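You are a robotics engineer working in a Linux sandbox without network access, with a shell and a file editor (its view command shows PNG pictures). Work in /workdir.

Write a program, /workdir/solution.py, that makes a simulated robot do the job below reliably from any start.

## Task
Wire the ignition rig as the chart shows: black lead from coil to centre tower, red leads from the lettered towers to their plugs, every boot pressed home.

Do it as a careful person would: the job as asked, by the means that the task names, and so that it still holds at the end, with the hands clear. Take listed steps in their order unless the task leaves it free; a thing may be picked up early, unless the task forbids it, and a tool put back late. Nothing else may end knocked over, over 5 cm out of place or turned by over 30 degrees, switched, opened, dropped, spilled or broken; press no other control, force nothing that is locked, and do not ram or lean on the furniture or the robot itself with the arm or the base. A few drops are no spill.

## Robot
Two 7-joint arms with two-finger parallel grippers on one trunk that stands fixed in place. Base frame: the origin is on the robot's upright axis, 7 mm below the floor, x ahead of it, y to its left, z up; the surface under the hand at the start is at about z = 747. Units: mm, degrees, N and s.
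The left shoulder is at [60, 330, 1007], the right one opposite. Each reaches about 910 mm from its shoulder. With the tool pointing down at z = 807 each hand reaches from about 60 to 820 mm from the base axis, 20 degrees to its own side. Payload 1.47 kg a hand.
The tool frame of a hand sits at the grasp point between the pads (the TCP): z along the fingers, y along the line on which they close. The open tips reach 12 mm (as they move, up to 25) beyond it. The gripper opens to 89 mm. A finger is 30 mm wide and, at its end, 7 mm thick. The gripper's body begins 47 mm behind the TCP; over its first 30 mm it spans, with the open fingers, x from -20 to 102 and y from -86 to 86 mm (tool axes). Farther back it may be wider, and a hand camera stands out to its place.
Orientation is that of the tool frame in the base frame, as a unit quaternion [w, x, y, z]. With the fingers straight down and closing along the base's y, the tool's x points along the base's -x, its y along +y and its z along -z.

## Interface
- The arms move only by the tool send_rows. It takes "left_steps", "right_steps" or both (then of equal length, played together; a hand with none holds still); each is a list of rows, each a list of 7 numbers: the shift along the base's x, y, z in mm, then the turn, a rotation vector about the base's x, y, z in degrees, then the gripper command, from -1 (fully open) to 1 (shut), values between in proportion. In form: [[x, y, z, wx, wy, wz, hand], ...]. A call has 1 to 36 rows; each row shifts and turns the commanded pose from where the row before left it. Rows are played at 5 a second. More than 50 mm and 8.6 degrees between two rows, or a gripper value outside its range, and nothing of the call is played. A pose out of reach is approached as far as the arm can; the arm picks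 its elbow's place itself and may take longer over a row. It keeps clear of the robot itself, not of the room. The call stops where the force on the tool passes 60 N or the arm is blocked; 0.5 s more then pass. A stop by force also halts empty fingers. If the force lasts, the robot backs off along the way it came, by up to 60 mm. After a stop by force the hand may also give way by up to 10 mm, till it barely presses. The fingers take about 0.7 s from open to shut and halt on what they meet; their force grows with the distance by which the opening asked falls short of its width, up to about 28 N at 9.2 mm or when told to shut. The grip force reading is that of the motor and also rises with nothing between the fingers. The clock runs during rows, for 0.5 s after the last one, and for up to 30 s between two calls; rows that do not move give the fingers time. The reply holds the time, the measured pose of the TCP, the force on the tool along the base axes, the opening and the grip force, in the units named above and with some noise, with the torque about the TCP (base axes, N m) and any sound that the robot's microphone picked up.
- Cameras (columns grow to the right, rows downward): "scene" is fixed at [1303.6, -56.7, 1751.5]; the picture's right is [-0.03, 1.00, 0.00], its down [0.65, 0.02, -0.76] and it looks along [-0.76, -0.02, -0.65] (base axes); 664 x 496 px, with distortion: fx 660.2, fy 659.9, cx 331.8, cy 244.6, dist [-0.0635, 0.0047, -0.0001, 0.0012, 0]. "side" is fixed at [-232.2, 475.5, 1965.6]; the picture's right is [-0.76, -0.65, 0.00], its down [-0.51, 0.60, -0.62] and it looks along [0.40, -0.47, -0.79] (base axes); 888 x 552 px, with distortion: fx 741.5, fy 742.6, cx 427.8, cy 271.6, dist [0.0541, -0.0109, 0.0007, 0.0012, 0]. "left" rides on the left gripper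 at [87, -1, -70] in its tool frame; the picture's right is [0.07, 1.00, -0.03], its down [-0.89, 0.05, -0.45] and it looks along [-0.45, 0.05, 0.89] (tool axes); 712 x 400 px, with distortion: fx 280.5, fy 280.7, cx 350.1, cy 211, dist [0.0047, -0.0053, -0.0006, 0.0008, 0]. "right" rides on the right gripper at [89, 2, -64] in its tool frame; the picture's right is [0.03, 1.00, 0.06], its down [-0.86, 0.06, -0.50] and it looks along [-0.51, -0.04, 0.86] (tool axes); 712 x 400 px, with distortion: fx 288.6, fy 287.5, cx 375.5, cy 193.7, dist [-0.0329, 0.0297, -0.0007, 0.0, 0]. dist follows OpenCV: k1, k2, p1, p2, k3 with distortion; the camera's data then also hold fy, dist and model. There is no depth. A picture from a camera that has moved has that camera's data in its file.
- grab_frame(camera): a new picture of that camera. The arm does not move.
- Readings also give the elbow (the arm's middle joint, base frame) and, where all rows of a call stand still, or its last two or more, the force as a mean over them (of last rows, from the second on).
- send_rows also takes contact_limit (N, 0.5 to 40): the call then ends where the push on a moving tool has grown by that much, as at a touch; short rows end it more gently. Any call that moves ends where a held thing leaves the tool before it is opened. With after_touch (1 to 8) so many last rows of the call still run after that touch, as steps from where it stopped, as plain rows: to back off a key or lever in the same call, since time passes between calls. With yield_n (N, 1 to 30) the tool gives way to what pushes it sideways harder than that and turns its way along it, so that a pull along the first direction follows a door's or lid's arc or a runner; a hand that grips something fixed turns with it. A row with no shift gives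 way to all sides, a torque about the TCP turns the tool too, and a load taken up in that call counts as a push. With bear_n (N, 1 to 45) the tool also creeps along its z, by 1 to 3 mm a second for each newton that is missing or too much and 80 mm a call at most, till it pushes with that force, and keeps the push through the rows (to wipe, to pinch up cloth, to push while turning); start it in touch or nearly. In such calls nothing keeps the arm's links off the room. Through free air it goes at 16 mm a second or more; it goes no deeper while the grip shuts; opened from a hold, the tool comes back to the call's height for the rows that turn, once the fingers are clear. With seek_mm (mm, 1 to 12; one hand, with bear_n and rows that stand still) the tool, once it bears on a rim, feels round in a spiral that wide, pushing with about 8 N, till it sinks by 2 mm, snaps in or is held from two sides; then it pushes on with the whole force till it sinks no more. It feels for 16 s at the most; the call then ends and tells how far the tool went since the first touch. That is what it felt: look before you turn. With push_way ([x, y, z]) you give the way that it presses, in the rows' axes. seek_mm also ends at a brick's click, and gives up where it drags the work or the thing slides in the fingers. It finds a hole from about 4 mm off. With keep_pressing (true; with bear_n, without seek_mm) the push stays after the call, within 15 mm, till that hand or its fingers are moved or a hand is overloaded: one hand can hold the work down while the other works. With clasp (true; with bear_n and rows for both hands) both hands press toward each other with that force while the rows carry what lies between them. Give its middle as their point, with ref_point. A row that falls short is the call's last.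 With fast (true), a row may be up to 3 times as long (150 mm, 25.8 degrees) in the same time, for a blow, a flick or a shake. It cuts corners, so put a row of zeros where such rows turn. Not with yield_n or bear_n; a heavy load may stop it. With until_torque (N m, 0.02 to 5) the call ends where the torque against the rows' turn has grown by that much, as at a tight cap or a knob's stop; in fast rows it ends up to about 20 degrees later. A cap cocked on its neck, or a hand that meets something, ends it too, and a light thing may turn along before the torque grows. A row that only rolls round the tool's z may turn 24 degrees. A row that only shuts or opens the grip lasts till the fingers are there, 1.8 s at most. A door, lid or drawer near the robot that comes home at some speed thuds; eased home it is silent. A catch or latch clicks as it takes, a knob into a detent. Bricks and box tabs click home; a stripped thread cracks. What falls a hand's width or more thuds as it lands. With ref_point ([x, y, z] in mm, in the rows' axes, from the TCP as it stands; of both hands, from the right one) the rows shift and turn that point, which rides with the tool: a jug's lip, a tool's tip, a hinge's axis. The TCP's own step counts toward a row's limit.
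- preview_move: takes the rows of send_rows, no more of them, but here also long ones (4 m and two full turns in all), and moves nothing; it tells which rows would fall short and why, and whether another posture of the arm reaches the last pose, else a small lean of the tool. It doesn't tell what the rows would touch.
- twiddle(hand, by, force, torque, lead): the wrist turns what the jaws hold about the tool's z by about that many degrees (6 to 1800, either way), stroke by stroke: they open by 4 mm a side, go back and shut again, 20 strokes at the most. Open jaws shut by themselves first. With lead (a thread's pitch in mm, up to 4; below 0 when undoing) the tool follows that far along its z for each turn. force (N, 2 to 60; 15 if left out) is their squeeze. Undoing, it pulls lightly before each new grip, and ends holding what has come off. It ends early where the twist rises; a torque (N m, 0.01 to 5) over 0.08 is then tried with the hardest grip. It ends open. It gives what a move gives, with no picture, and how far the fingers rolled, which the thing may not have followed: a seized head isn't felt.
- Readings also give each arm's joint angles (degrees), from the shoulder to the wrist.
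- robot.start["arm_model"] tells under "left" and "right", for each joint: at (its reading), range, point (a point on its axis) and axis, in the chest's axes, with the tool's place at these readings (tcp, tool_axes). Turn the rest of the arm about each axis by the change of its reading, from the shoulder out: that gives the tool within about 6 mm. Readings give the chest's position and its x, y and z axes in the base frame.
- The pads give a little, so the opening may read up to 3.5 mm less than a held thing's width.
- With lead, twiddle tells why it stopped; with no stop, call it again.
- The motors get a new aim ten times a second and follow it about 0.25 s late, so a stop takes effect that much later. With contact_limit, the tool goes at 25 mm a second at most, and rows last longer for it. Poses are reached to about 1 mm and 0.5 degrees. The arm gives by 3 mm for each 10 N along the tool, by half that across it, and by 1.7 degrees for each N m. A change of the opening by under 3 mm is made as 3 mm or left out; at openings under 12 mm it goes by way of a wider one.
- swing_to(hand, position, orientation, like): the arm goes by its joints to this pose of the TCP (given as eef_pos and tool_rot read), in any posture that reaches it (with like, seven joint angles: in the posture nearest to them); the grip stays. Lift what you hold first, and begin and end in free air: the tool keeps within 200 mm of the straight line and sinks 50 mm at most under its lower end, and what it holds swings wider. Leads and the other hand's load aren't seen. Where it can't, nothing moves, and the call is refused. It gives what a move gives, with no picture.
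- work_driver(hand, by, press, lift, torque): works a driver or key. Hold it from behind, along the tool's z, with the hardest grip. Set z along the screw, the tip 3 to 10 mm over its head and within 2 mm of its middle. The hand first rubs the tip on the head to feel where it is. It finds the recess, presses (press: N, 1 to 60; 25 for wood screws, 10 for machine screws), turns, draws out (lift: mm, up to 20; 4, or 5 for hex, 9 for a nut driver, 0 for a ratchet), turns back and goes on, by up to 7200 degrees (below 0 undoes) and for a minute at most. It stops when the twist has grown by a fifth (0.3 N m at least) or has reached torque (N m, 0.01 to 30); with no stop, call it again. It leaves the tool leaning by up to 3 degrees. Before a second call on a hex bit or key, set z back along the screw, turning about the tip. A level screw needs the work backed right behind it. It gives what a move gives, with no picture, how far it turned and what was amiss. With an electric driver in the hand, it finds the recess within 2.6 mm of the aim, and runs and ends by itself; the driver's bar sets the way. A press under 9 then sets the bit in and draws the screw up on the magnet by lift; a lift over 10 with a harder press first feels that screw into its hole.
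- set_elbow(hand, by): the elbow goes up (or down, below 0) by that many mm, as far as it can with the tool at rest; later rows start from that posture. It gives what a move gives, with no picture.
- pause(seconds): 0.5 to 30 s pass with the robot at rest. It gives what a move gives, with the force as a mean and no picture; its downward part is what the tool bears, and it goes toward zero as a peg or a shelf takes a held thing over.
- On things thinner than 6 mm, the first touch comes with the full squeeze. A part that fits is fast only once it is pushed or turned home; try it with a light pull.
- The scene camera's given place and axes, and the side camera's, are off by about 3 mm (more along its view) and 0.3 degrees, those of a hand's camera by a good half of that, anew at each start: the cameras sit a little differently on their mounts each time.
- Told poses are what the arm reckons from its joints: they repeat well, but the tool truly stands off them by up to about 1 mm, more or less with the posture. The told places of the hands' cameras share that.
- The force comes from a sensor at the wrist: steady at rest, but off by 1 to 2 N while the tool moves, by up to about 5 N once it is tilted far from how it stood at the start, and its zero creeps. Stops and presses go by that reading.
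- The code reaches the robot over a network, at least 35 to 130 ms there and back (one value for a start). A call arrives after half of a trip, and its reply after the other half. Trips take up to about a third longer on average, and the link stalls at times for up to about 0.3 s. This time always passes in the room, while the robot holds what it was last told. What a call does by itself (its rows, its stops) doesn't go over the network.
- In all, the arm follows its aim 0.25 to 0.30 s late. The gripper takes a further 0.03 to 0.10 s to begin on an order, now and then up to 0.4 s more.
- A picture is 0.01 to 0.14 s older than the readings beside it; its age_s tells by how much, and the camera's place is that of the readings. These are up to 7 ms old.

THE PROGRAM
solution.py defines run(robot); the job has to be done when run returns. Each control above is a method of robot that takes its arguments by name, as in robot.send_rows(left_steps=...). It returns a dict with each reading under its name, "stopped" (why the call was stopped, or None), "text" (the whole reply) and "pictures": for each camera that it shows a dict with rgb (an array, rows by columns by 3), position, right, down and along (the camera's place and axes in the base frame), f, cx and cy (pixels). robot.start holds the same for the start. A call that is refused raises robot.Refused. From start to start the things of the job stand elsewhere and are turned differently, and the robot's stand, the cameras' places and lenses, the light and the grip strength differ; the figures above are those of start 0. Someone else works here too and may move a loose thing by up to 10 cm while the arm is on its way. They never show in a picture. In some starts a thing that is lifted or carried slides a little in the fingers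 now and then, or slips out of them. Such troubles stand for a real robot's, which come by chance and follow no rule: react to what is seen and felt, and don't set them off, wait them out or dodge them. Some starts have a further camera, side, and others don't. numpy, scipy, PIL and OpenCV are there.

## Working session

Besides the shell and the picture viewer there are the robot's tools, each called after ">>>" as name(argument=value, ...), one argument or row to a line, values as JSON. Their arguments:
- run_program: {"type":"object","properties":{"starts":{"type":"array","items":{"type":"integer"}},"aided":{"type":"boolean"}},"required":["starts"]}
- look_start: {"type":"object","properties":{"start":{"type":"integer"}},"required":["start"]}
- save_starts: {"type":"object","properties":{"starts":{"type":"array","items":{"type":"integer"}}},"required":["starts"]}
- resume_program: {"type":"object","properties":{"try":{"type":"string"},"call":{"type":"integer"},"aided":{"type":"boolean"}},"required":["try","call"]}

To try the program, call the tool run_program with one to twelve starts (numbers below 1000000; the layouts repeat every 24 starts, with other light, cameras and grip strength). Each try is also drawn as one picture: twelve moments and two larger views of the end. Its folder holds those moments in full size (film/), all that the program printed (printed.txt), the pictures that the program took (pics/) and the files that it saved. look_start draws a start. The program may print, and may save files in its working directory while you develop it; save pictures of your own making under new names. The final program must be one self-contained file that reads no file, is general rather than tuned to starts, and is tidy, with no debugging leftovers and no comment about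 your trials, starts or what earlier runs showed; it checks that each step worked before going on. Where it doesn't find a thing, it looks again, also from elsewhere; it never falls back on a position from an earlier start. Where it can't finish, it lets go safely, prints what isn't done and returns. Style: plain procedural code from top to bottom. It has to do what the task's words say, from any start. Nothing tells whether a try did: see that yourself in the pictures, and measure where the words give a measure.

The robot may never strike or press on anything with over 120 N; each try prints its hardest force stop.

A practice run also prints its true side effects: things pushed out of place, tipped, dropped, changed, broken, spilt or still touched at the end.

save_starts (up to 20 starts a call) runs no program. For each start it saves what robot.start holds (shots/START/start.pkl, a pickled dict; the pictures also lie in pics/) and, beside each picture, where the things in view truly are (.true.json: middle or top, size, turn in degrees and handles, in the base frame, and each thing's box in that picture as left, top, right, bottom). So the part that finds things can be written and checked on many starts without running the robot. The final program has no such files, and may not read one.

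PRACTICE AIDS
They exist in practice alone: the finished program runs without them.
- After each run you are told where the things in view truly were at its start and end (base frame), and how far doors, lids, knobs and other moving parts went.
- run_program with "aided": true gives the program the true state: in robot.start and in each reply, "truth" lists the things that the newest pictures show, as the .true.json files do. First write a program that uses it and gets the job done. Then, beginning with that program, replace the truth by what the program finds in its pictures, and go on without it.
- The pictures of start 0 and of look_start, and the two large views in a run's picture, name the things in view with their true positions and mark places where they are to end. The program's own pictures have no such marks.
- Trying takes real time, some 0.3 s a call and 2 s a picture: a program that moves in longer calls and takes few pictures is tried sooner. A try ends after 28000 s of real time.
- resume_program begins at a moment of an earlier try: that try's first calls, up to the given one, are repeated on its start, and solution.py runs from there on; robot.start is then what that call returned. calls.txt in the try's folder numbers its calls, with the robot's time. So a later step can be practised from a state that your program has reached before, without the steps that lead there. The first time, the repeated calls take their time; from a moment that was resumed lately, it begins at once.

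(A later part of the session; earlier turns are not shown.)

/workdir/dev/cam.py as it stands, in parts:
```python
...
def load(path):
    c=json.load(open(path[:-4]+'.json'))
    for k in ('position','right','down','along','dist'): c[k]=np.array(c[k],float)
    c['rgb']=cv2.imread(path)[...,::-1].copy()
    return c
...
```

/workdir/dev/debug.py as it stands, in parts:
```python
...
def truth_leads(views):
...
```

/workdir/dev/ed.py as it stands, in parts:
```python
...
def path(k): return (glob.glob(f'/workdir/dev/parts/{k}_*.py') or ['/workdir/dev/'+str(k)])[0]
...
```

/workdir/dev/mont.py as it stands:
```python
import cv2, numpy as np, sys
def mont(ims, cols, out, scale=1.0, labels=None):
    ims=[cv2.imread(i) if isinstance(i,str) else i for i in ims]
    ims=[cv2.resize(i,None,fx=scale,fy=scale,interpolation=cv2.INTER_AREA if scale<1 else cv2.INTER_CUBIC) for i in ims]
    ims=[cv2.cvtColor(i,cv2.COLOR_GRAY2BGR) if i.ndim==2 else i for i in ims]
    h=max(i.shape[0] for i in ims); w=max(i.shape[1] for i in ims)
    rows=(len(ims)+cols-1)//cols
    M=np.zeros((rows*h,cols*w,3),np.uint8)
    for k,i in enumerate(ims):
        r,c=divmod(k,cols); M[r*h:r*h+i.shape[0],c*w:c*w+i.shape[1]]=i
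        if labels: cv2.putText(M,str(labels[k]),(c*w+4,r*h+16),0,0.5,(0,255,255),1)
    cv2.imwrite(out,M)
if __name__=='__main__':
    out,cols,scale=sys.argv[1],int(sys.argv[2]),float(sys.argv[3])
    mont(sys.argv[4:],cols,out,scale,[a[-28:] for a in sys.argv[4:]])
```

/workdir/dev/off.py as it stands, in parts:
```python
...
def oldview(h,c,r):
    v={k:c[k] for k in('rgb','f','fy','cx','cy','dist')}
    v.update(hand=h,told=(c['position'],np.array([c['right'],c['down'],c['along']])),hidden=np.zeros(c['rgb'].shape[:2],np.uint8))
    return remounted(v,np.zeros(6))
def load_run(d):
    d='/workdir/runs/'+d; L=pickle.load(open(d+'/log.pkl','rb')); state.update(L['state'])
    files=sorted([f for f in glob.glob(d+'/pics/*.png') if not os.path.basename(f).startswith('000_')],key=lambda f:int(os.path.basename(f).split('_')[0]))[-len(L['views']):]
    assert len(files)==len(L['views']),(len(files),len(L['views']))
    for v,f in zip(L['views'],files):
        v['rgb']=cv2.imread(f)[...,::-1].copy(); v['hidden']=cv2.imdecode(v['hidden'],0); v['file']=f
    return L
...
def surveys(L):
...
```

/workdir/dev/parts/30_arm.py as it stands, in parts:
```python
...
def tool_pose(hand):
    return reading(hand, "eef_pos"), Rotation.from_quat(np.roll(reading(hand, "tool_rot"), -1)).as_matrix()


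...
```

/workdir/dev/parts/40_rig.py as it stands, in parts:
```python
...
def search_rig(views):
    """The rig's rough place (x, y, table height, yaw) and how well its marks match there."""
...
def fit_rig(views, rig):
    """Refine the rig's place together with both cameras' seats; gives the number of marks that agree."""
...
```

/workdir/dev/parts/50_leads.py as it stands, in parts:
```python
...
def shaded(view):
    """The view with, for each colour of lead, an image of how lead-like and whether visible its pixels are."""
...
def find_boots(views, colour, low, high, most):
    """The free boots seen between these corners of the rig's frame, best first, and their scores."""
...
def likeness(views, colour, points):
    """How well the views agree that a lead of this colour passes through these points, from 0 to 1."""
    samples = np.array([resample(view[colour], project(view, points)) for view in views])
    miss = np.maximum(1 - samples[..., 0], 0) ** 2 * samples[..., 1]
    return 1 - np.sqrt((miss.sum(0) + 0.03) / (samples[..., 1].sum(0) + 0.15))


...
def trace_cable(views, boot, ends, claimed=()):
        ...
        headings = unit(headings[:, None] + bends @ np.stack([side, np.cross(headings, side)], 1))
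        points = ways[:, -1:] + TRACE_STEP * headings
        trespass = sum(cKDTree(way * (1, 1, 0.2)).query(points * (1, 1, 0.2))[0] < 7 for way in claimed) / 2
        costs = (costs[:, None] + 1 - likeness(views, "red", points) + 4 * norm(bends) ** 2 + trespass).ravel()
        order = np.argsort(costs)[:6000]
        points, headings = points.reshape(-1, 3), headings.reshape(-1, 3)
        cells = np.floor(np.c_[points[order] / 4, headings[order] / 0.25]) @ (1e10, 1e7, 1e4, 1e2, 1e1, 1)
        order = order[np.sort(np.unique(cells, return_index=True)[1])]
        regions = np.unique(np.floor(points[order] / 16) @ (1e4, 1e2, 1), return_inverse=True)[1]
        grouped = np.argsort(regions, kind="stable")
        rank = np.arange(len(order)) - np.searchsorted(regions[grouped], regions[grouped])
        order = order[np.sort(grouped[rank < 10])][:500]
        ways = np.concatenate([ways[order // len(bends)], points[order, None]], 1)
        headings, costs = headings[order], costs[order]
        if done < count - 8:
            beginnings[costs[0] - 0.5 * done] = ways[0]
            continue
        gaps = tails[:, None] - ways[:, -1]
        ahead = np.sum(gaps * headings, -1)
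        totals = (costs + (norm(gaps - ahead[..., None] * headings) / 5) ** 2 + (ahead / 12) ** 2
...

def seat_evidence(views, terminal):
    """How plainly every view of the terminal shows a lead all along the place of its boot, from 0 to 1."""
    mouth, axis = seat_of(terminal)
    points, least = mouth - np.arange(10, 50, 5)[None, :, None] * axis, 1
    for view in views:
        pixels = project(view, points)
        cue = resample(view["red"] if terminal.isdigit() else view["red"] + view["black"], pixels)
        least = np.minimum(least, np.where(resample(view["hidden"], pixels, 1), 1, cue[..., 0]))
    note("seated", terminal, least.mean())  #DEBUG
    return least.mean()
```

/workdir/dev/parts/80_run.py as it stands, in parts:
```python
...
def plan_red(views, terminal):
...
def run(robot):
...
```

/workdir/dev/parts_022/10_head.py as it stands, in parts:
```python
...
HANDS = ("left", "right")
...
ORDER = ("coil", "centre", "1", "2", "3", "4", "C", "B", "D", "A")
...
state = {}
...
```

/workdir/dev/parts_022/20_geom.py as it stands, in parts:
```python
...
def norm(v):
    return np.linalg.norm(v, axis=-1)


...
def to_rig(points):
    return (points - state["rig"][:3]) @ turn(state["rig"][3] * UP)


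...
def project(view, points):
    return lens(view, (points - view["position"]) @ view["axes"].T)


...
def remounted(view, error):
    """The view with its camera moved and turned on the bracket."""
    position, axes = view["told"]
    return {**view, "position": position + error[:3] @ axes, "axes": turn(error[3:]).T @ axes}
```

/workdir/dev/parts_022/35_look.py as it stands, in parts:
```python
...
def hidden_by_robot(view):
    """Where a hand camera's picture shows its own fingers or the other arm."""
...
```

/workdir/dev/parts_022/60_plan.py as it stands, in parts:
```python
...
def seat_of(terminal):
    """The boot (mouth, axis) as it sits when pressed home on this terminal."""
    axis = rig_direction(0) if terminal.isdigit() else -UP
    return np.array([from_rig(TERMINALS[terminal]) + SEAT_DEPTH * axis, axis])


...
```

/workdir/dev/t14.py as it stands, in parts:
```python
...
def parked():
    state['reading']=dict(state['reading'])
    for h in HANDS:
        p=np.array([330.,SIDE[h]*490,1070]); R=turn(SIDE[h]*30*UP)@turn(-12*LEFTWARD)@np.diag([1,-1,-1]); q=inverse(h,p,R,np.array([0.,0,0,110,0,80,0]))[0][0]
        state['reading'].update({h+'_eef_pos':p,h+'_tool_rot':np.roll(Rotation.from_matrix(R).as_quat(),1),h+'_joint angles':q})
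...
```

View /workdir/runs/023_start4811/film.png

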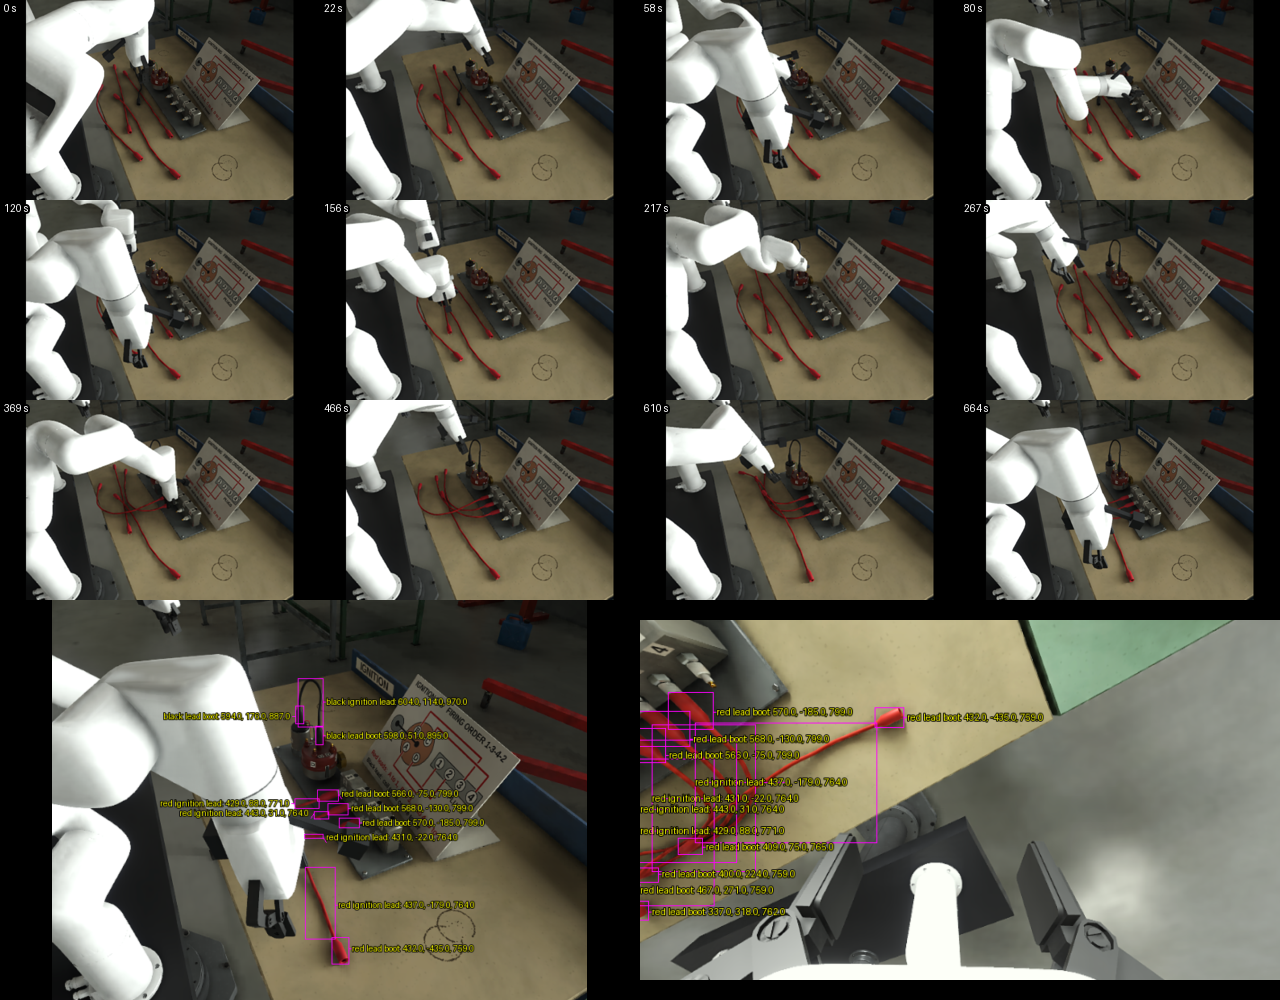

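```bash
cd /workdir/runs/023_start4811; ls; ls pics | tail -30; tail -5 calls.txt; cat ../../dev/t14.py ../../dev/t33.py ../../dev/base.py ../../dev/resume.py; cat pics/$(ls pics | grep json | tail -1)
```

```text
calls.txt
film
film.png
pics
printed.txt
solution.py
455_right.json
455_right.png
458_right.json
458_right.png
460_right.json
460_right.png
462_right.json
462_right.png
464_right.json
464_right.png
468_right.json
468_right.png
471_right.json
471_right.png
473_right.json
473_right.png
475_right.json
475_right.png
478_right.json
478_right.png
481_right.json
481_right.png
484_right.json
484_right.png
487_right.json
487_right.png
489_right.json
489_right.png
491_right.json
491_right.png
440 653.2 s swing_to
441 653.3 s grab_frame
442 661.3 s swing_to
443 662.8 s swing_to
444 664.3 s swing_to
from off import *
def parked():
    state['reading']=dict(state['reading'])
    for h in HANDS:
        p=np.array([330.,SIDE[h]*490,1070]); R=turn(SIDE[h]*30*UP)@turn(-12*LEFTWARD)@np.diag([1,-1,-1]); q=inverse(h,p,R,np.array([0.,0,0,110,0,80,0]))[0][0]
        state['reading'].update({h+'_eef_pos':p,h+'_tool_rot':np.roll(Rotation.from_matrix(R).as_quat(),1),h+'_joint angles':q})
if __name__=='__main__':
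  L=load_run(sys.argv[1]); state['tried']=[]
  for g in surveys(L):
    if len(sys.argv)>2 and str(g[-1]['call']) not in sys.argv[2:]: continue
    at(L,g[-1]['call']); parked(); views=[shaded(v) for v in g]; t=time.time()
    term=next((n for n in ORDER if n not in state['wired']),None)
    if not term: break
    ps=plan_red(views,term) if len(term)==1 else plan_black('left',views,term,(-380,-400,0),(60,420,100))
    print(end='' if ps else 'none\n')
    for p in sorted(ps,key=lambda p:p['cost'])[:1 if len(sys.argv)!=3 else 6]:
        print(g[-1]['call'],term,p['hand'],p['lean'],round(p['cost'],1),p['direct'],p['beyond'],to_rig(p['boot'][0]),int(angle(p['side'],-UP)),round(time.time()-t))
exec(open('off.py').read()); exec(open('t14.py').read().split('if __name__')[0].split('\n',1)[1])
L=load_run(sys.argv[1]); state['tried']=[]
pg=plan_grips
def plan_grips(hands,boot,terminal,loose,extra=0.,beyond=0):
    ps=pg(hands,boot,terminal,loose,extra,beyond)
    print('  ',to_rig(boot[0]).astype(int),'x',round(extra),'b',beyond,[(p['hand'][0],p['lean'],int(p['cost']),int(p['direct'])) for p in sorted(ps,key=lambda p:p['cost'])[:3]]); return ps
for g in surveys(L):
    if str(g[-1]['call']) not in sys.argv[2:]: continue
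    at(L,g[-1]['call']); parked(); views=[shaded(v) for v in g]
    term=next((n for n in ORDER if n not in state['wired'] and len(n)==1),None); print(g[-1]['call'],term); plan_red(views,term)
import time, pickle
import numpy as np, cv2
from scipy.spatial.transform import Rotation as Rot
np.set_printoptions(precision=1,suppress=True,linewidth=200)
S={}
def unit(v):
    v=np.asarray(v,float); return v/np.linalg.norm(v)
def frame(z,x):
    z=unit(z); x=np.asarray(x,float); x=unit(x-z*(x@z)); return np.c_[x,np.cross(z,x),z]
def pose(h,r=None):
    r=r or S['last']; q=r[h+'_tool_rot']
    return np.array(r[h+'_eef_pos'],float),Rot.from_quat([q[1],q[2],q[3],q[0]]).as_matrix()
def init(robot):
    S['robot']=robot; S['last']=robot.start; S['grip']={'left':-1,'right':-1}
def rows_to(p0,R0,p,R,g,step=45,ang=8,n=None):
    rv=Rot.from_matrix(R@R0.T).as_rotvec(degrees=True); d=np.asarray(p)-p0
    n=n or int(max(1,np.ceil(np.linalg.norm(d)/step),np.ceil(np.linalg.norm(rv)/ang)))
    return [[*map(float,d/n),*map(float,rv/n),float(g)]]*n
def send(h,rows,**k):
    for i in range(0,len(rows),36):
        r=S['robot'].send_rows(**{h+'_steps':rows[i:i+36]},**k); S['last']=r
        if r['stopped']: print('STOP',h,r['stopped']); break
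    return r
def move(h,p,R=None,g=None,step=45,ang=8,**k):
    p0,R0=pose(h)
    if R is None: R=R0
    if g is not None: S['grip'][h]=g
    r=send(h,rows_to(p0,R0,p,R,S['grip'][h],step,ang),**k)
    p1,R1=pose(h)
    print('move',h,np.asarray(p,float),'err',p1-p,np.round(np.degrees(Rot.from_matrix(R1@R.T).magnitude()),2),'F',r[h+'_force'],'w',r[h+'_grip_width'],'q',r[h+'_joint angles'],'t',r['clock'],list(r.get('pictures',{})))
    return r
def grip(h,g,n=1):
    S['grip'][h]=g
    r=send(h,[[0,0,0,0,0,0,g]]*n); print('grip',h,g,r[h+'_grip_width'],r[h+'_grasp_force'],r[h+'_force']); return r
def shot(c):
    r=S['robot'].grab_frame(camera=c); return r['pictures'][c]
def camin(h):
    st=S['robot'].start
    if h not in st.get('pictures',{}):
        c=shot(h); p,R=pose(h)
    else: c=st['pictures'][h]; p,R=pose(h,st)
    return R.T@(c['position']-p),R.T@np.c_[c['right'],c['down'],c['along']]
def lookpose(h,target,dirn,dist,down):
    t,Rc=camin(h); a=unit(dirn); d=np.asarray(down,float); d=unit(d-a*(d@a))
    R=np.c_[np.cross(d,a),d,a]@Rc.T
    return np.asarray(target)-a*dist-R@t,R
def skew(a): return np.array([[0,-a[2],a[1]],[a[2],0,-a[0]],[-a[1],a[0],0]])
def fk(h,q):
    st=S['robot'].start if 'arm_model' in S['robot'].start else S['st']
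    m=st['arm_model'][h]; R=np.eye(3); t=np.array(st['chest position'],float); P=[];A=[]
    for i in range(7):
        a=unit(m['axis'][i]); p=np.array(m['point'][i]); P.append(R@p+t); A.append(R@a)
        th=np.radians(q[i]-m['at'][i]); k=skew(a); Ri=np.eye(3)+np.sin(th)*k+(1-np.cos(th))*k@k
        t=t+R@(p-Ri@p); R=R@Ri
    return R@np.array(m['tcp'])+t,R@np.array(m['tool_axes']).T,np.array(P),np.array(A)
def ik(h,p,R,q):
    q=np.array(q,float); lo=np.array([-175,-116,-175,-3,-175,-95,-175])+6; hi=np.array([175,118,175,181,175,178,175])-6
    for it in range(150):
        p1,R1,P,A=fk(h,q); e=np.r_[(p-p1)/300,Rot.from_matrix(R@R1.T).as_rotvec()]
        J=np.r_[np.cross(A,p1-P).T/300,A.T]; Ji=J.T@np.linalg.inv(J@J.T+1e-3*np.eye(6))
        g=np.zeros(7); g[2]=-np.radians(q[2])*0.3*(it<120)
        d=Ji@e+(np.eye(7)-Ji@J)@g; d*=min(1,0.25/max(np.abs(d).max(),1e-9))
        q=np.clip(q+np.degrees(d),lo,hi)
    return q,np.linalg.norm(e)
def quat(R):
    q=Rot.from_matrix(R).as_quat(); return [float(q[3]),*map(float,q[:3])]
def swing(h,p,R,seed=None):
    p=np.asarray(p,float)
    q,e=ik(h,p,R,S['last'][h+'_joint angles'] if seed is None else seed)
    r=S['robot'].swing_to(hand=h,position=list(map(float,p)),orientation=quat(R),like=list(map(float,q))); S['last']=r
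    print('swing',h,p,'want',q,round(e,3),'got',r[h+'_joint angles'],pose(h)[0]-p,r['stopped'],r['clock']); return r
def hold(mouth,a,n,al=45,back=21,beyond=7):
    a=unit(a); n=np.asarray(n,float); n=unit(n-a*(n@a)); c,s=np.cos(np.radians(al)),np.sin(np.radians(al))
    R=frame(a*c+n*s,a*s-n*c)
    return np.asarray(mouth)-a*back+n*beyond-R@np.array([-15,0,25.]),R
def az(d): return np.array([np.cos(np.radians(d)),np.sin(np.radians(d)),0])
def extra(r):
    print('   >>',{k:v for k,v in r.items() if not k.startswith(('left_','right_','chest','truth','pictures','text')) and 'joints allow' not in k})
def boots(r): print('   boots',[(t['centre'],t['yaw'],t['tilt']) for t in r.get('truth',[]) if 'boot' in t['name'] and t['centre'][2]>750])
Z=np.array([0,0,1.])
def push(h,a,n,d,lim=38):
    for i in range(n):
        r=send(h,[[*map(float,a*d),0,0,0,1]]+[[0,0,0,0,0,0,1]]*2); print(i,pose(h)[0],r[h+'_force'],r[h+'_moment'],r[h+'_grip_width'],end=' '); extra(r)
        if abs(np.array(r[h+'_force'])@a)>lim: break
def look(*cams):
    for c in cams: r=S['robot'].grab_frame(camera=c)
    boots(r)
from off import *
# resume.py run:call[:drop] ... : append a hook to solution.py that restores what the program knew at that call
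import base64
R={}
for a in sys.argv[1:]:
    run_,call,*x=a.split(':'); L=pickle.load(open(f'/workdir/runs/{run_}/log.pkl','rb')); v=[v for v in L['views'] if v['call']>=int(call)][0]
    s={k:L['state'][k] for k in('rig','mount','mate','model','chest')}; s['wired']={n[2]['terminal']:n[2] for n in L['notes'] if n[0]=='plan' and n[1]<=v['index'] and n[2]['terminal'] in v['wired']}; s['drop']=x
    line=[c for c in L['calls'] if c.split()[0]==call][0]; R[float(line.split()[1][2:])]=s; print(list(s['wired']),line[:60])
open('/workdir/solution.py','a').write(f'''
import base64
RESUMES = pickle.loads(base64.b64decode({base64.b64encode(pickle.dumps(R))!r}))
plain_begin = begin
def begin(robot):
    RESUME = RESUMES[min(RESUMES, key=lambda t: abs(t - robot.start["clock"]))]
    robot.start.setdefault("arm_model", RESUME["model"]); robot.start.setdefault("chest position", RESUME["chest"])
    plain_begin(robot); state.update(RESUME)
    for hand in RESUME["drop"]:
        let_go(hand); withdraw(hand)
locate_rig = read_chart = lambda attempt: None
''')
{"position": [450.7, -4.6, 1148.4], "right": [0.0274, -0.9993, -0.0277], "down": [-0.9581, -0.0341, 0.2842], "along": [-0.285, 0.0187, -0.9583], "f": 241.3, "cx": 341.6, "cy": 198.0, "fy": 241.5, "dist": [-0.0497, 0.027, -0.0009, -0.0003, 0], "model": "radial", "age_s": 0.104}
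```

```bash
cd /workdir/dev; cat off.py; cd ../runs/023_start4811; ls pics | grep png | tr '\n' ' '; grep -c grab_frame calls.txt; sed -n '290,345p' calls.txt | tr '\n' ';'
```

```text
import glob,pickle,sys,time,os
sys.path.insert(0,'/workdir/dev')
for f in sorted(glob.glob('/workdir/dev/parts/*.py')): exec(compile(open(f).read(),f,'exec'))
from mont import mont
np.set_printoptions(precision=1,suppress=True,linewidth=200)
def oldview(h,c,r):
    v={k:c[k] for k in('rgb','f','fy','cx','cy','dist')}
    v.update(hand=h,told=(c['position'],np.array([c['right'],c['down'],c['along']])),hidden=np.zeros(c['rgb'].shape[:2],np.uint8))
    return remounted(v,np.zeros(6))
def load_run(d):
    d='/workdir/runs/'+d; L=pickle.load(open(d+'/log.pkl','rb')); state.update(L['state'])
    files=sorted([f for f in glob.glob(d+'/pics/*.png') if not os.path.basename(f).startswith('000_')],key=lambda f:int(os.path.basename(f).split('_')[0]))[-len(L['views']):]
    assert len(files)==len(L['views']),(len(files),len(L['views']))
    for v,f in zip(L['views'],files):
        v['rgb']=cv2.imread(f)[...,::-1].copy(); v['hidden']=cv2.imdecode(v['hidden'],0); v['file']=f
    return L
def bgr(v): return v['rgb'][...,::-1].copy()
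def note(*a): pass
_s=open('/workdir/dev/debug.py').read(); exec(_s[_s.index('def truth_leads'):_s.index('def nearest_truth')])
def groups(L,key):
    out=[];prev=None
    for v in L['views']:
        if key in v['where']:
            if prev is not None and v['index']==prev+1: out[-1].append(v)
            else: out.append([v])
            prev=v['index']
    return out
def at(L,call):
    v=[v for v in L['views'] if v['call']<=call][-1]; state['reading']=v['reading']; state['wired']=list(v['wired']); state['held']={}; return v
def notes(L,kind): return [(L['views'][n[1]-1]['call'],)+n[2:] for n in L['notes'] if n[0]==kind]
def surveys(L):
    out=[]
    for g in groups(L,'survey'):
        ends=sorted({n[1] for n in L['notes'] if n[0] in('seated','boots') and g[0]['index']<n[1]<=g[-1]['index']+1})
        a=g[0]['index']
        for e in ends:
            if e-a>2: out.append(L['views'][a:e])
            a=e
    return out
000_left.png 000_right.png 000_scene.png 000_side.png 001_left.png 002_right.png 012_left.png 019_right.png 022_right.png 026_right.png 031_right.png 037_right.png 040_right.png 049_left.png 054_left.png 059_left.png 064_left.png 073_right.png 082_left.png 084_left.png 087_left.png 089_left.png 091_left.png 094_left.png 100_left.png 102_left.png 118_right.png 120_right.png 125_right.png 127_right.png 203_right.png 205_right.png 208_right.png 211_right.png 213_right.png 216_right.png 222_right.png 224_right.png 257_right.png 259_right.png 262_right.png 265_right.png 268_right.png 270_right.png 276_right.png 278_right.png 310_right.png 312_right.png 315_right.png 318_right.png 320_right.png 322_right.png 328_right.png 330_right.png 361_right.png 363_right.png 366_right.png 369_right.png 371_right.png 373_right.png 397_right.png 400_right.png 404_right.png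 407_right.png 409_right.png 412_right.png 414_right.png 416_right.png 419_right.png 422_right.png 424_right.png 426_right.png 429_right.png 432_right.png 435_right.png 438_right.png 440_right.png 442_right.png 445_right.png 448_right.png 452_right.png 455_right.png 458_right.png 460_right.png 462_right.png 464_right.png 468_right.png 471_right.png 473_right.png 475_right.png 478_right.png 481_right.png 484_right.png 487_right.png 489_right.png 491_right.png 92
290 428.4 s swing_to;291 430.6 s send_rows;292 431.7 s send_rows;293 433.1 s send_rows;294 434.2 s swing_to;295 436.1 s swing_to;296 438.1 s swing_to;297 440.1 s send_rows;298 441.1 s send_rows;299 443.7 s send_rows;300 444.9 s send_rows;301 446.2 s send_rows;302 447.4 s send_rows;303 448.6 s send_rows;304 449.8 s send_rows;305 451.1 s send_rows;306 452.5 s send_rows;307 454.1 s send_rows;308 455.3 s send_rows;309 456.6 s send_rows;310 458.0 s send_rows;311 459.4 s send_rows;312 461.4 s send_rows;313 463.4 s swing_to;314 465.6 s swing_to;315 467.2 s swing_to;316 469.4 s send_rows;317 469.5 s grab_frame;318 471.5 s swing_to;319 471.6 s grab_frame;320 474.0 s swing_to;321 475.0 s swing_to;322 475.1 s grab_frame;323 476.1 s swing_to;324 477.6 s swing_to;325 477.7 s grab_frame;326 479.5 s swing_to;327 479.6 s grab_frame;328 482.0 s swing_to;329 482.1 s grab_frame;330 493.4 s send_rows;331 495.1 s swing_to;332 496.7 s swing_to;333 498.0 s swing_to;334 500.2 s send_rows;335 501.5 s send_rows;336 502.3 s send_rows;337 508.1 s send_rows;338 510.9 s send_rows;339 517.2 s send_rows;340 518.2 s send_rows;341 520.0 s send_rows;342 521.5 s swing_to;343 523.3 s swing_to;344 525.0 s swing_to;345 526.8 s swing_to;
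```

>>> save_starts(
  starts=[4811],
)

```text
shots/4811: start.pkl, pics/000_scene.true.json, pics/000_right.true.json, pics/000_left.true.json, pics/000_side.true.json
```

```bash
cd /workdir/dev; cat > plain.py <<'E'
exec(open('/workdir/dev/off.py').read()); exec(open('/workdir/dev/t14.py').read().split('if __name__')[0].split('\n',1)[1])
import json
def load_plain(run):
    d='/workdir/runs/'+run; st=pickle.load(open('/workdir/shots/'+run.split('start')[1]+'/start.pkl','rb'))
    state.update(reading=dict(st),model=st['arm_model'],chest=np.array(st['chest position']),heard='',wired={},held={},camera={},tried=[],mount=dict.fromkeys(HANDS,np.zeros(6)),rig=np.array([650,0,741,0.]))
    state['mate']={a:b for p in [('coil','centre'),'A1','B3','C4','D2'] for a,b in (p,p[::-1])}
    for h in HANDS:
        c=st['pictures'][h]; p,R=tool_pose(h); state['camera'][h]=((c['position']-p)@R,np.array([c[k] for k in('right','down','along')])@R)
    parked(); base=dict(state['reading']); V={}
    for f in sorted(glob.glob(d+'/pics/*.png')):
        n,h=os.path.basename(f)[:-4].split('_')
        if int(n)<3: continue
        c={k:np.array(x) if isinstance(x,list) else x for k,x in json.load(open(f[:-3]+'json')).items()}; c['rgb']=cv2.imread(f)[...,::-1].copy()
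        v=oldview(h,c,None); R=v['axes'].T@state['camera'][h][1]
        state['reading']={**base,h+'_eef_pos':v['position']-R@state['camera'][h][0],h+'_tool_rot':np.roll(Rotation.from_matrix(R).as_quat(),1)}
        v['hidden']=hidden_by_robot(v); V[int(n)]=v
    state['reading']=base
    if not os.path.exists('/tmp/'+run+'.pkl'):
        vs=list(V.values()); rig,s=search_rig(vs[:3]); pickle.dump(fit_rig(vs[:11],rig),open('/tmp/'+run+'.pkl','wb'))
    state['rig'],state['mount'],n=pickle.load(open('/tmp/'+run+'.pkl','rb'))
    return {k:remounted(v,state['mount'][v['hand']]) for k,v in V.items()}
E
cat > t36.py <<'E'
exec(open('plain.py').read())
V=load_plain(sys.argv[1]); print(state['rig'])
term=sys.argv[2]; state['wired']=list(ORDER[:ORDER.index(term)])
pg=plan_grips; tc=trace_cable
def plan_grips(hands,boot,terminal,loose,extra=0.,beyond=0):
    ps=pg(hands,boot,terminal,loose,extra,beyond)
    print('    plan',to_rig(boot[0]).astype(int),'x',round(extra),'b',beyond,[(p['hand'][0],p['lean'],int(p['cost']),int(p['direct'])) for p in sorted(ps,key=lambda p:p['cost'])[:3]]); return ps
def trace_cable(views,boot,ends,claimed=()):
    r=tc(views,boot,ends,claimed); print('  trace',to_rig(boot[0]).astype(int),r[0].astype(int),len(r[2])); return r
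def note(k,*a):
    if k=='boots': print('  ',[(to_rig(b[0]).astype(int).tolist(),round(float(s),2)) for b,s in zip(a[1],a[2])])
for a in sys.argv[3:]:
    a,b=map(int,a.split('-')); print(a,b); plan_red([shaded(v) for k,v in V.items() if a<=k<=b],term)
E
python3 t36.py 023_start4811 4 361-373 397-412 414-426 481-491
```

```text
[598.9  50.9 748.    1.8]
361 373
   [([-286, 172, 9], 0.83), ([-184, 206, 9], 0.83), ([-112, 248, 9], 0.83), ([-157, -507, 7], 0.69), ([-191, -125, 27], 0.52)]
  trace [ -10 -124   51] [ 5 99 99 99 99] 43
  trace [ -11 -179   51] [10 31 39 99 99] 43
  trace [ -10 -234   51] [87  5 47 99 99] 43
  trace [-112  248    9] [99 99 99 99 99] 43
    plan [-112  248    9] x 48 b 0 [('r', 85, 49, 1), ('l', 85, 49, 1), ('r', 70, 50, 1)]
  trace [-157 -507    7] [99 99 99 99 99] 43
  trace [-191 -125   27] [99 99 99 99 99] 36
    plan [-201 -203    7] x 4 b 99 [('r', 55, 20, 0), ('r', 70, 20, 0), ('l', 70, 20, 0)]
    plan [-201 -164    7] x 4 b 139 [('r', 55, 19, 0), ('r', 70, 19, 0), ('l', 85, 19, 0)]
    plan [-202 -124    7] x 5 b 179 [('l', 85, 22, 0), ('r', 85, 22, 0), ('r', 70, 22, 0)]
    plan [-202  -84    7] x 6 b 219 [('r', 55, 23, 0), ('r', 70, 23, 0), ('l', 70, 24, 0)]
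397 412
   [([-265, 295, 7], 0.85), ([-112, 247, 7], 0.82), ([-184, -505, 10], 0.76), ([-189, 204, 8], 0.69), ([-175, -78, 8], 0.51), ([-172, 118, 6], 0.48)]
  trace [ -10 -124   51] [ 5 36 99 74 99 99] 42
  trace [ -11 -179   51] [44  5 99 15 99 99] 43
  trace [ -10 -234   51] [99 41 99  5 99 85] 43
  trace [-184 -505   10] [99 99 99 99 99 52] 43
  trace [-175  -78    8] [99 99 99 99 99 99] 43
  trace [-172  118    6] [99 99 61 99 99 99] 43
414 426
   [([-265, 296, 6], 0.84), ([-112, 247, 8], 0.83), ([-184, -506, 8], 0.76), ([-189, 205, 8], 0.69), ([-175, -77, 10], 0.52), ([-172, 116, 6], 0.48)]
  trace [ -10 -124   51] [ 6 33 99 99 99 99] 43
  trace [ -11 -179   51] [39  6 99 16 99 99] 43
  trace [ -10 -234   51] [99 39 99  4 99 90] 43
  trace [-184 -506    8] [99 99 99 99 99 48] 43
  trace [-175  -77   10] [99 99 99 99 99 99] 42
  trace [-172  116    6] [99 99 48 99 99 99] 43
481 491
   [([-265, 295, 8], 0.85), ([-112, 246, 8], 0.83), ([-185, -502, 12], 0.77), ([-189, 204, 9], 0.7), ([-176, -73, 11], 0.54), ([-172, 116, 6], 0.49)]
  trace [ -10 -124   51] [ 5 38 99 99 99 99] 43
  trace [ -11 -179   51] [42  5 99 35 99 99] 43
  trace [ -10 -234   51] [99 50 99  4 99 60] 43
  trace [-185 -502   12] [99 99 99 99 99 42] 43
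    plan [-185 -502   12] x 19 b 0 [('r', 85, 20, 1), ('r', 70, 21, 1), ('r', 55, 24, 1)]
  trace [-176  -73   11] [99 99 99 99 99 99] 43
  trace [-172  116    6] [99 99 42 99 99 99] 43
```

```bash
cd /workdir/dev; cat mont.py; python3 - <<'E'
import cv2,numpy as np
d='/workdir/runs/023_start4811/pics/'
im=[cv2.imread(d+f'{n}_right.png') for n in (361,363,366,371,414,424)]
cv2.imwrite('/workdir/v/a.png',np.vstack([np.hstack(im[i:i+2]) for i in (0,2,4)]))
E
```

```text
import cv2, numpy as np, sys
def mont(ims, cols, out, scale=1.0, labels=None):
    ims=[cv2.imread(i) if isinstance(i,str) else i for i in ims]
    ims=[cv2.resize(i,None,fx=scale,fy=scale,interpolation=cv2.INTER_AREA if scale<1 else cv2.INTER_CUBIC) for i in ims]
    ims=[cv2.cvtColor(i,cv2.COLOR_GRAY2BGR) if i.ndim==2 else i for i in ims]
    h=max(i.shape[0] for i in ims); w=max(i.shape[1] for i in ims)
    rows=(len(ims)+cols-1)//cols
    M=np.zeros((rows*h,cols*w,3),np.uint8)
    for k,i in enumerate(ims):
        r,c=divmod(k,cols); M[r*h:r*h+i.shape[0],c*w:c*w+i.shape[1]]=i
        if labels: cv2.putText(M,str(labels[k]),(c*w+4,r*h+16),0,0.5,(0,255,255),1)
    cv2.imwrite(out,M)
if __name__=='__main__':
    out,cols,scale=sys.argv[1],int(sys.argv[2]),float(sys.argv[3])
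    mont(sys.argv[4:],cols,out,scale,[a[-28:] for a in sys.argv[4:]])
```

View /workdir/v/a.png

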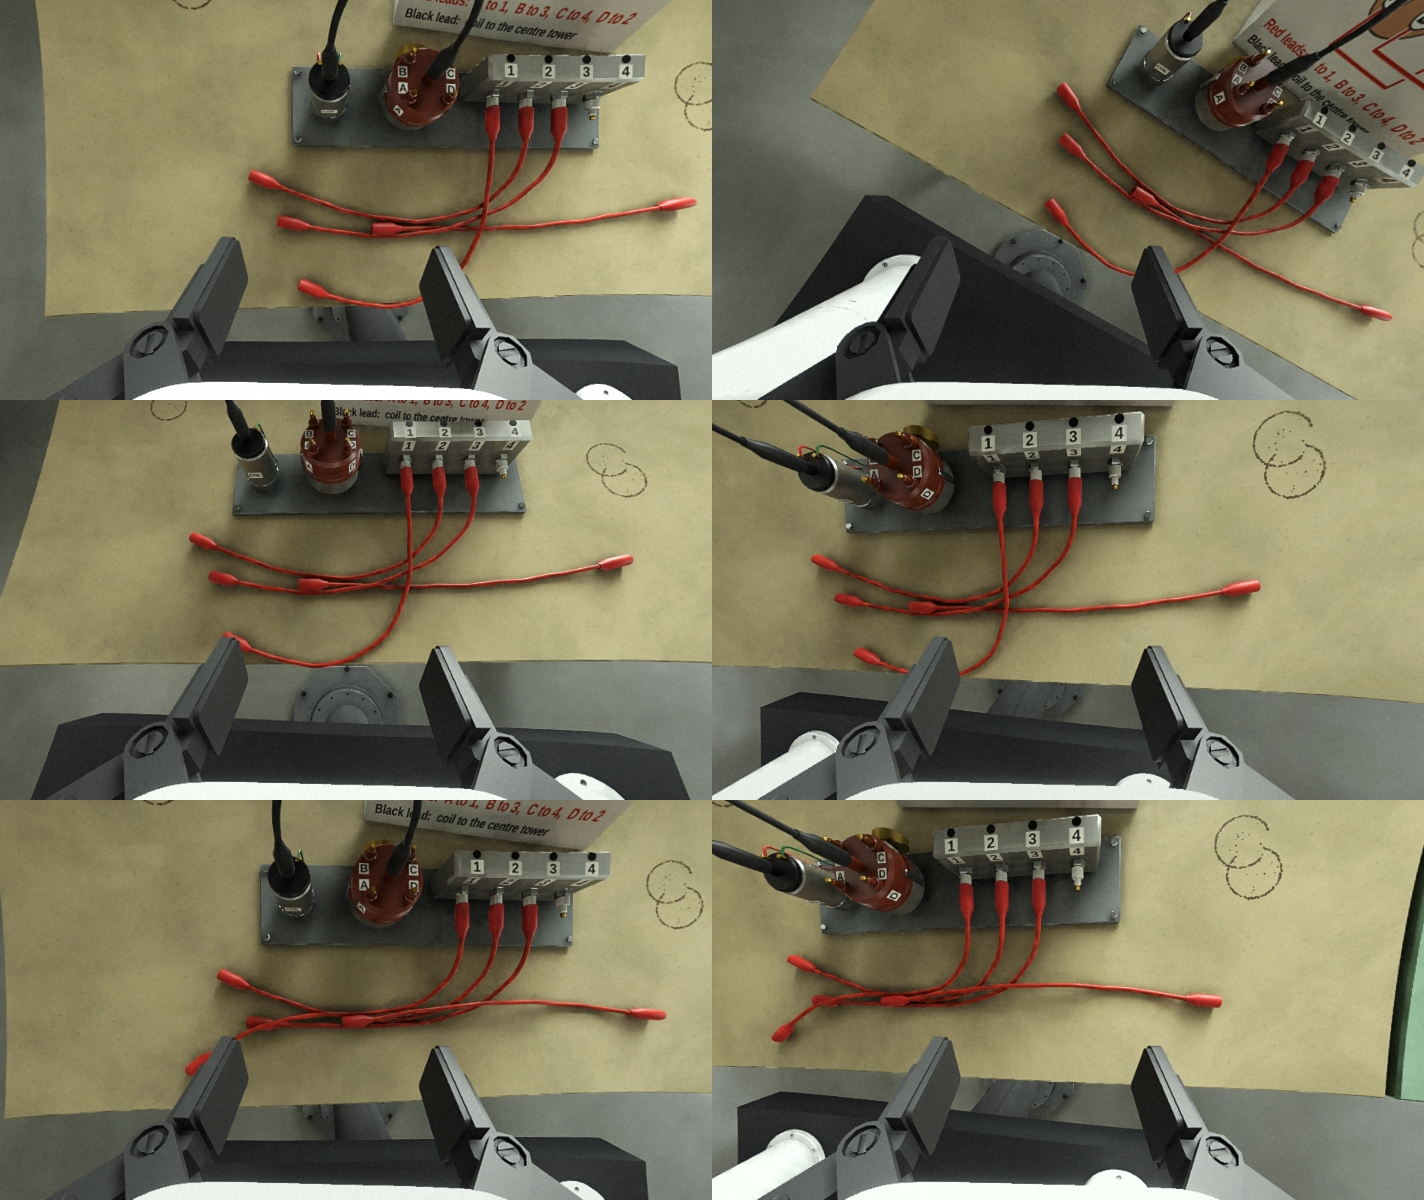

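```bash
cd /workdir/dev; cat > t37.py <<'E'
exec(open('plain.py').read())
V=load_plain('023_start4811'); state['wired']=list(ORDER[:5])
views=[shaded(v) for k,v in V.items() if 361<=k<=373]
boots,scores=find_boots(views,'red',(-480,-540,-10),(80,480,130),20)
print([(to_rig(b[0]).astype(int).tolist(),round(float(s),2)) for b,s in zip(boots,scores)][:10])
c,w,p=trace_cable(views,seat_of('2'),boots[:4]); print(c); print(to_rig(w[2]).astype(int).T); print(likeness(views,'red',w[2][None]))
ims=[]
for v in (views[0],views[2],views[4]):
    im=cv2.resize(bgr(v),None,fx=2,fy=2)
    for q in project(v,w[2]): cv2.circle(im,tuple((2*q+.5).astype(int)),2,(255,255,0),-1)
    ims+=[im[200:560,150:1424]]
ims+=[cv2.resize((views[k]['red'][...,0]*255).astype(np.uint8),None,fx=2,fy=2)[200:560,150:1424] for k in (0,)]
mont(ims,1,'/workdir/v/a.png')
E
python3 t37.py
```

```text
[([-286, 172, 9], 0.83), ([-184, 206, 9], 0.83), ([-112, 248, 9], 0.83), ([-157, -507, 7], 0.69), ([-191, -125, 27], 0.52), ([-203, -28, 9], 0.42), ([-207, 28, 6], 0.37), ([-25, -238, 51], 0.0), ([-28, -181, 54], 0.0), ([-26, -125, 53], 0.0)]
[10.  31.7 39.4 99. ]
[[ -58  -67  -77  -87  -97 -106 -114 -122 -130 -137 -144 -152 -158 -164 -169 -173 -176 -178 -180 -182 -184 -187 -189 -191 -192 -194 -196 -197 -199 -201 -202 -205 -207 -208 -208 -207 -206 -204 -202
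  -200 -198 -197 -195 -192 -190 -186 -182 -175 -166 -156]
 [-179 -179 -179 -178 -174 -171 -167 -162 -156 -150 -143 -137 -129 -121 -113 -104  -94  -85  -75  -65  -56  -46  -36  -27  -17   -7    2   12   21   31   41   51   61   71   81   90  100  110  120
   130  140  149  159  169  179  188  197  204  208  208]
 [  51   51   50   48   46   44   41   37   34   31   30   28   27   25   23   22   20   18   17   15   14   12   11    9    8    7    7    6    5    5    4    4    4    4    4    4    5    5    5
     5    5    5    5    4    5    5    5    5    5    5]]
[[0.9 0.9 0.9 0.9 0.9 0.9 0.9 0.9 0.9 0.9 0.9 0.9 0.9 0.9 0.9 0.9 0.9 0.9 0.9 0.9 0.9 0.9 0.9 0.9 0.9 0.9 0.9 0.9 0.9 0.9 0.9 0.9 0.8 0.9 0.9 0.9 0.9 0.9 0.9 0.9 0.9 0.9 0.9 0.9 0.9 0.9 0.9 0.5 0.
  0. ]]
```

View /workdir/v/a.png

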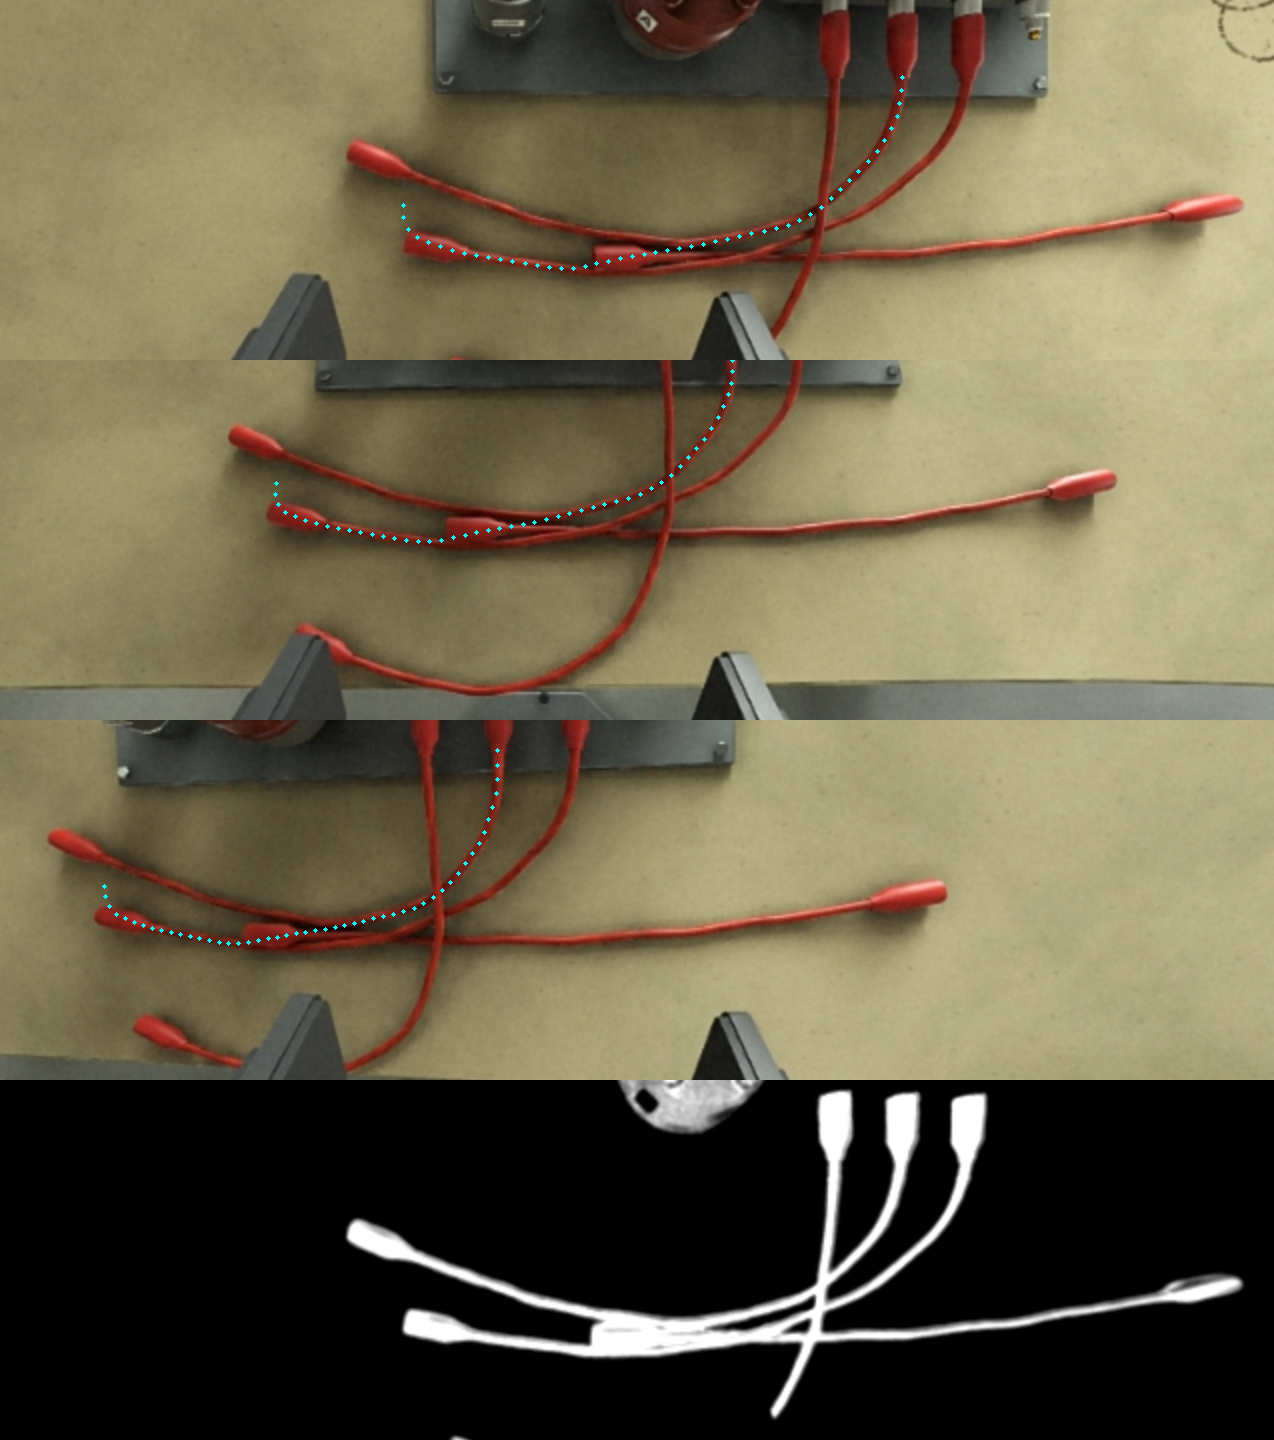

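```bash
cd /workdir/dev; ls ../runs | grep -E '^0(1[6-9]|2)' | tr '\n' ' '; cat > t38.py <<'E'
exec(open('plain.py').read())
import inspect
src=open('parts/50_leads.py').read(); src=src[src.index('def trace_cable'):src.index('def seat_evidence')]
def variant(*subs):
    s=src
    for a,b in subs:
        assert a in s,a; s=s.replace(a,b)
    g=dict(globals()); exec(s,g); return g['trace_cable']
VAR={'old':variant(),
 'r30':variant(('rank < 10','rank < 30'),('[:500]','[:700]')),
 'r8mm6':variant(('points[order] / 16','points[order] / 8'),('rank < 10','rank < 6'),('[:500]','[:700]')),
 'nocap':variant(('rank < 10','rank < 1000'),('[:500]','[:800]')),
}
out=[]
for run in sys.argv[2:]:
    try: L=load_run(run)
    except Exception as e: continue
    for g in surveys(L):
        at(L,g[-1]['call']); anchors=[n for n in state['wired'] if n.isdigit() and state['mate'][n] not in state['wired']]
        if len(anchors)<2: continue
        T=[t for t in truth_leads(g) if t[0]=='red' and all(norm(t[1][0]-seat_of(n)[0])>15 for n in state['wired'])]
        if not T: continue
        views=[shaded(v) for v in g]; ends=np.array([t[1] for t in T])
        for n in anchors:
            own=[i for i,t in enumerate(T) if norm(t[2]-seat_of(n)[0]+43*seat_of(n)[1]).min()<15]
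            if len(own)!=1: continue
            r={}
            for k,f in VAR.items():
                t=time.time(); c=f(views,seat_of(n),ends)[0]; r[k]=(c,time.time()-t)
            out.append((run,g[-1]['call'],n,own[0],r))
pickle.dump(out,open(sys.argv[1],'wb'))
E
export OMP_NUM_THREADS=1 OPENBLAS_NUM_THREADS=1
(timeout 560 python3 t38.py /tmp/b1.pkl $(ls ../runs | grep -E '^022') &  timeout 560 python3 t38.py /tmp/b2.pkl $(ls ../runs | grep -E '^021'); wait)
cat > t39.py <<'E'
import pickle,sys,numpy as np
out=sum((pickle.load(open(f,'rb')) for f in sys.argv[1:]),[]); print(len(out))
for k in out[0][4]:
    c=np.array([o[4][k][0][o[3]] for o in out]); print(k,np.percentile(c,[50,90,97,100]).round(1),(c>12).sum(),(c>25).sum(),round(np.mean([o[4][k][1] for o in out]),2))
for o in out:
    c=[round(v[0][o[3]]) for v in o[4].values()]
    if max(c)>12: print(o[:3],c)
E
python3 t39.py /tmp/b1.pkl /tmp/b2.pkl
```

```text
016_start120 017_start250 017_start251 017_start253 017_start254 017_start257 017_start259 017_start260 017_start261 017_start262 018_start262 019_start260 020_start262 021_start1010 021_start1014 021_start1015 021_start1021 021_start1023 021_start1024 021_start1029 022_start2400 022_start2401 022_start2404 022_start2406 022_start2413 022_start2420 022_start2421 023_start4803 023_start4805 023_start4808 023_start4809 023_start4810 023_start4811 023_start4814 023_start4817 023_start4818 023_start4819 280
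old [ 5.7  7.  10.9 99. ] 7 2 0.25
r30 [ 5.5  6.7  8.2 99. ] 4 2 0.28
r8mm6 [ 5.6  6.7  7.8 14.3] 3 0 0.31
nocap [ 5.4  6.6  8.2 99. ] 2 1 0.41
('022_start2400', 258, '2') [13, 13, 14, 13]
('022_start2400', 352, '2') [12, 14, 14, 12]
('022_start2413', 355, '1') [99, 99, 6, 99]
('022_start2413', 398, '1') [99, 7, 7, 6]
('022_start2413', 444, '1') [10, 99, 5, 6]
('021_start1023', 248, '2') [17, 5, 5, 5]
```

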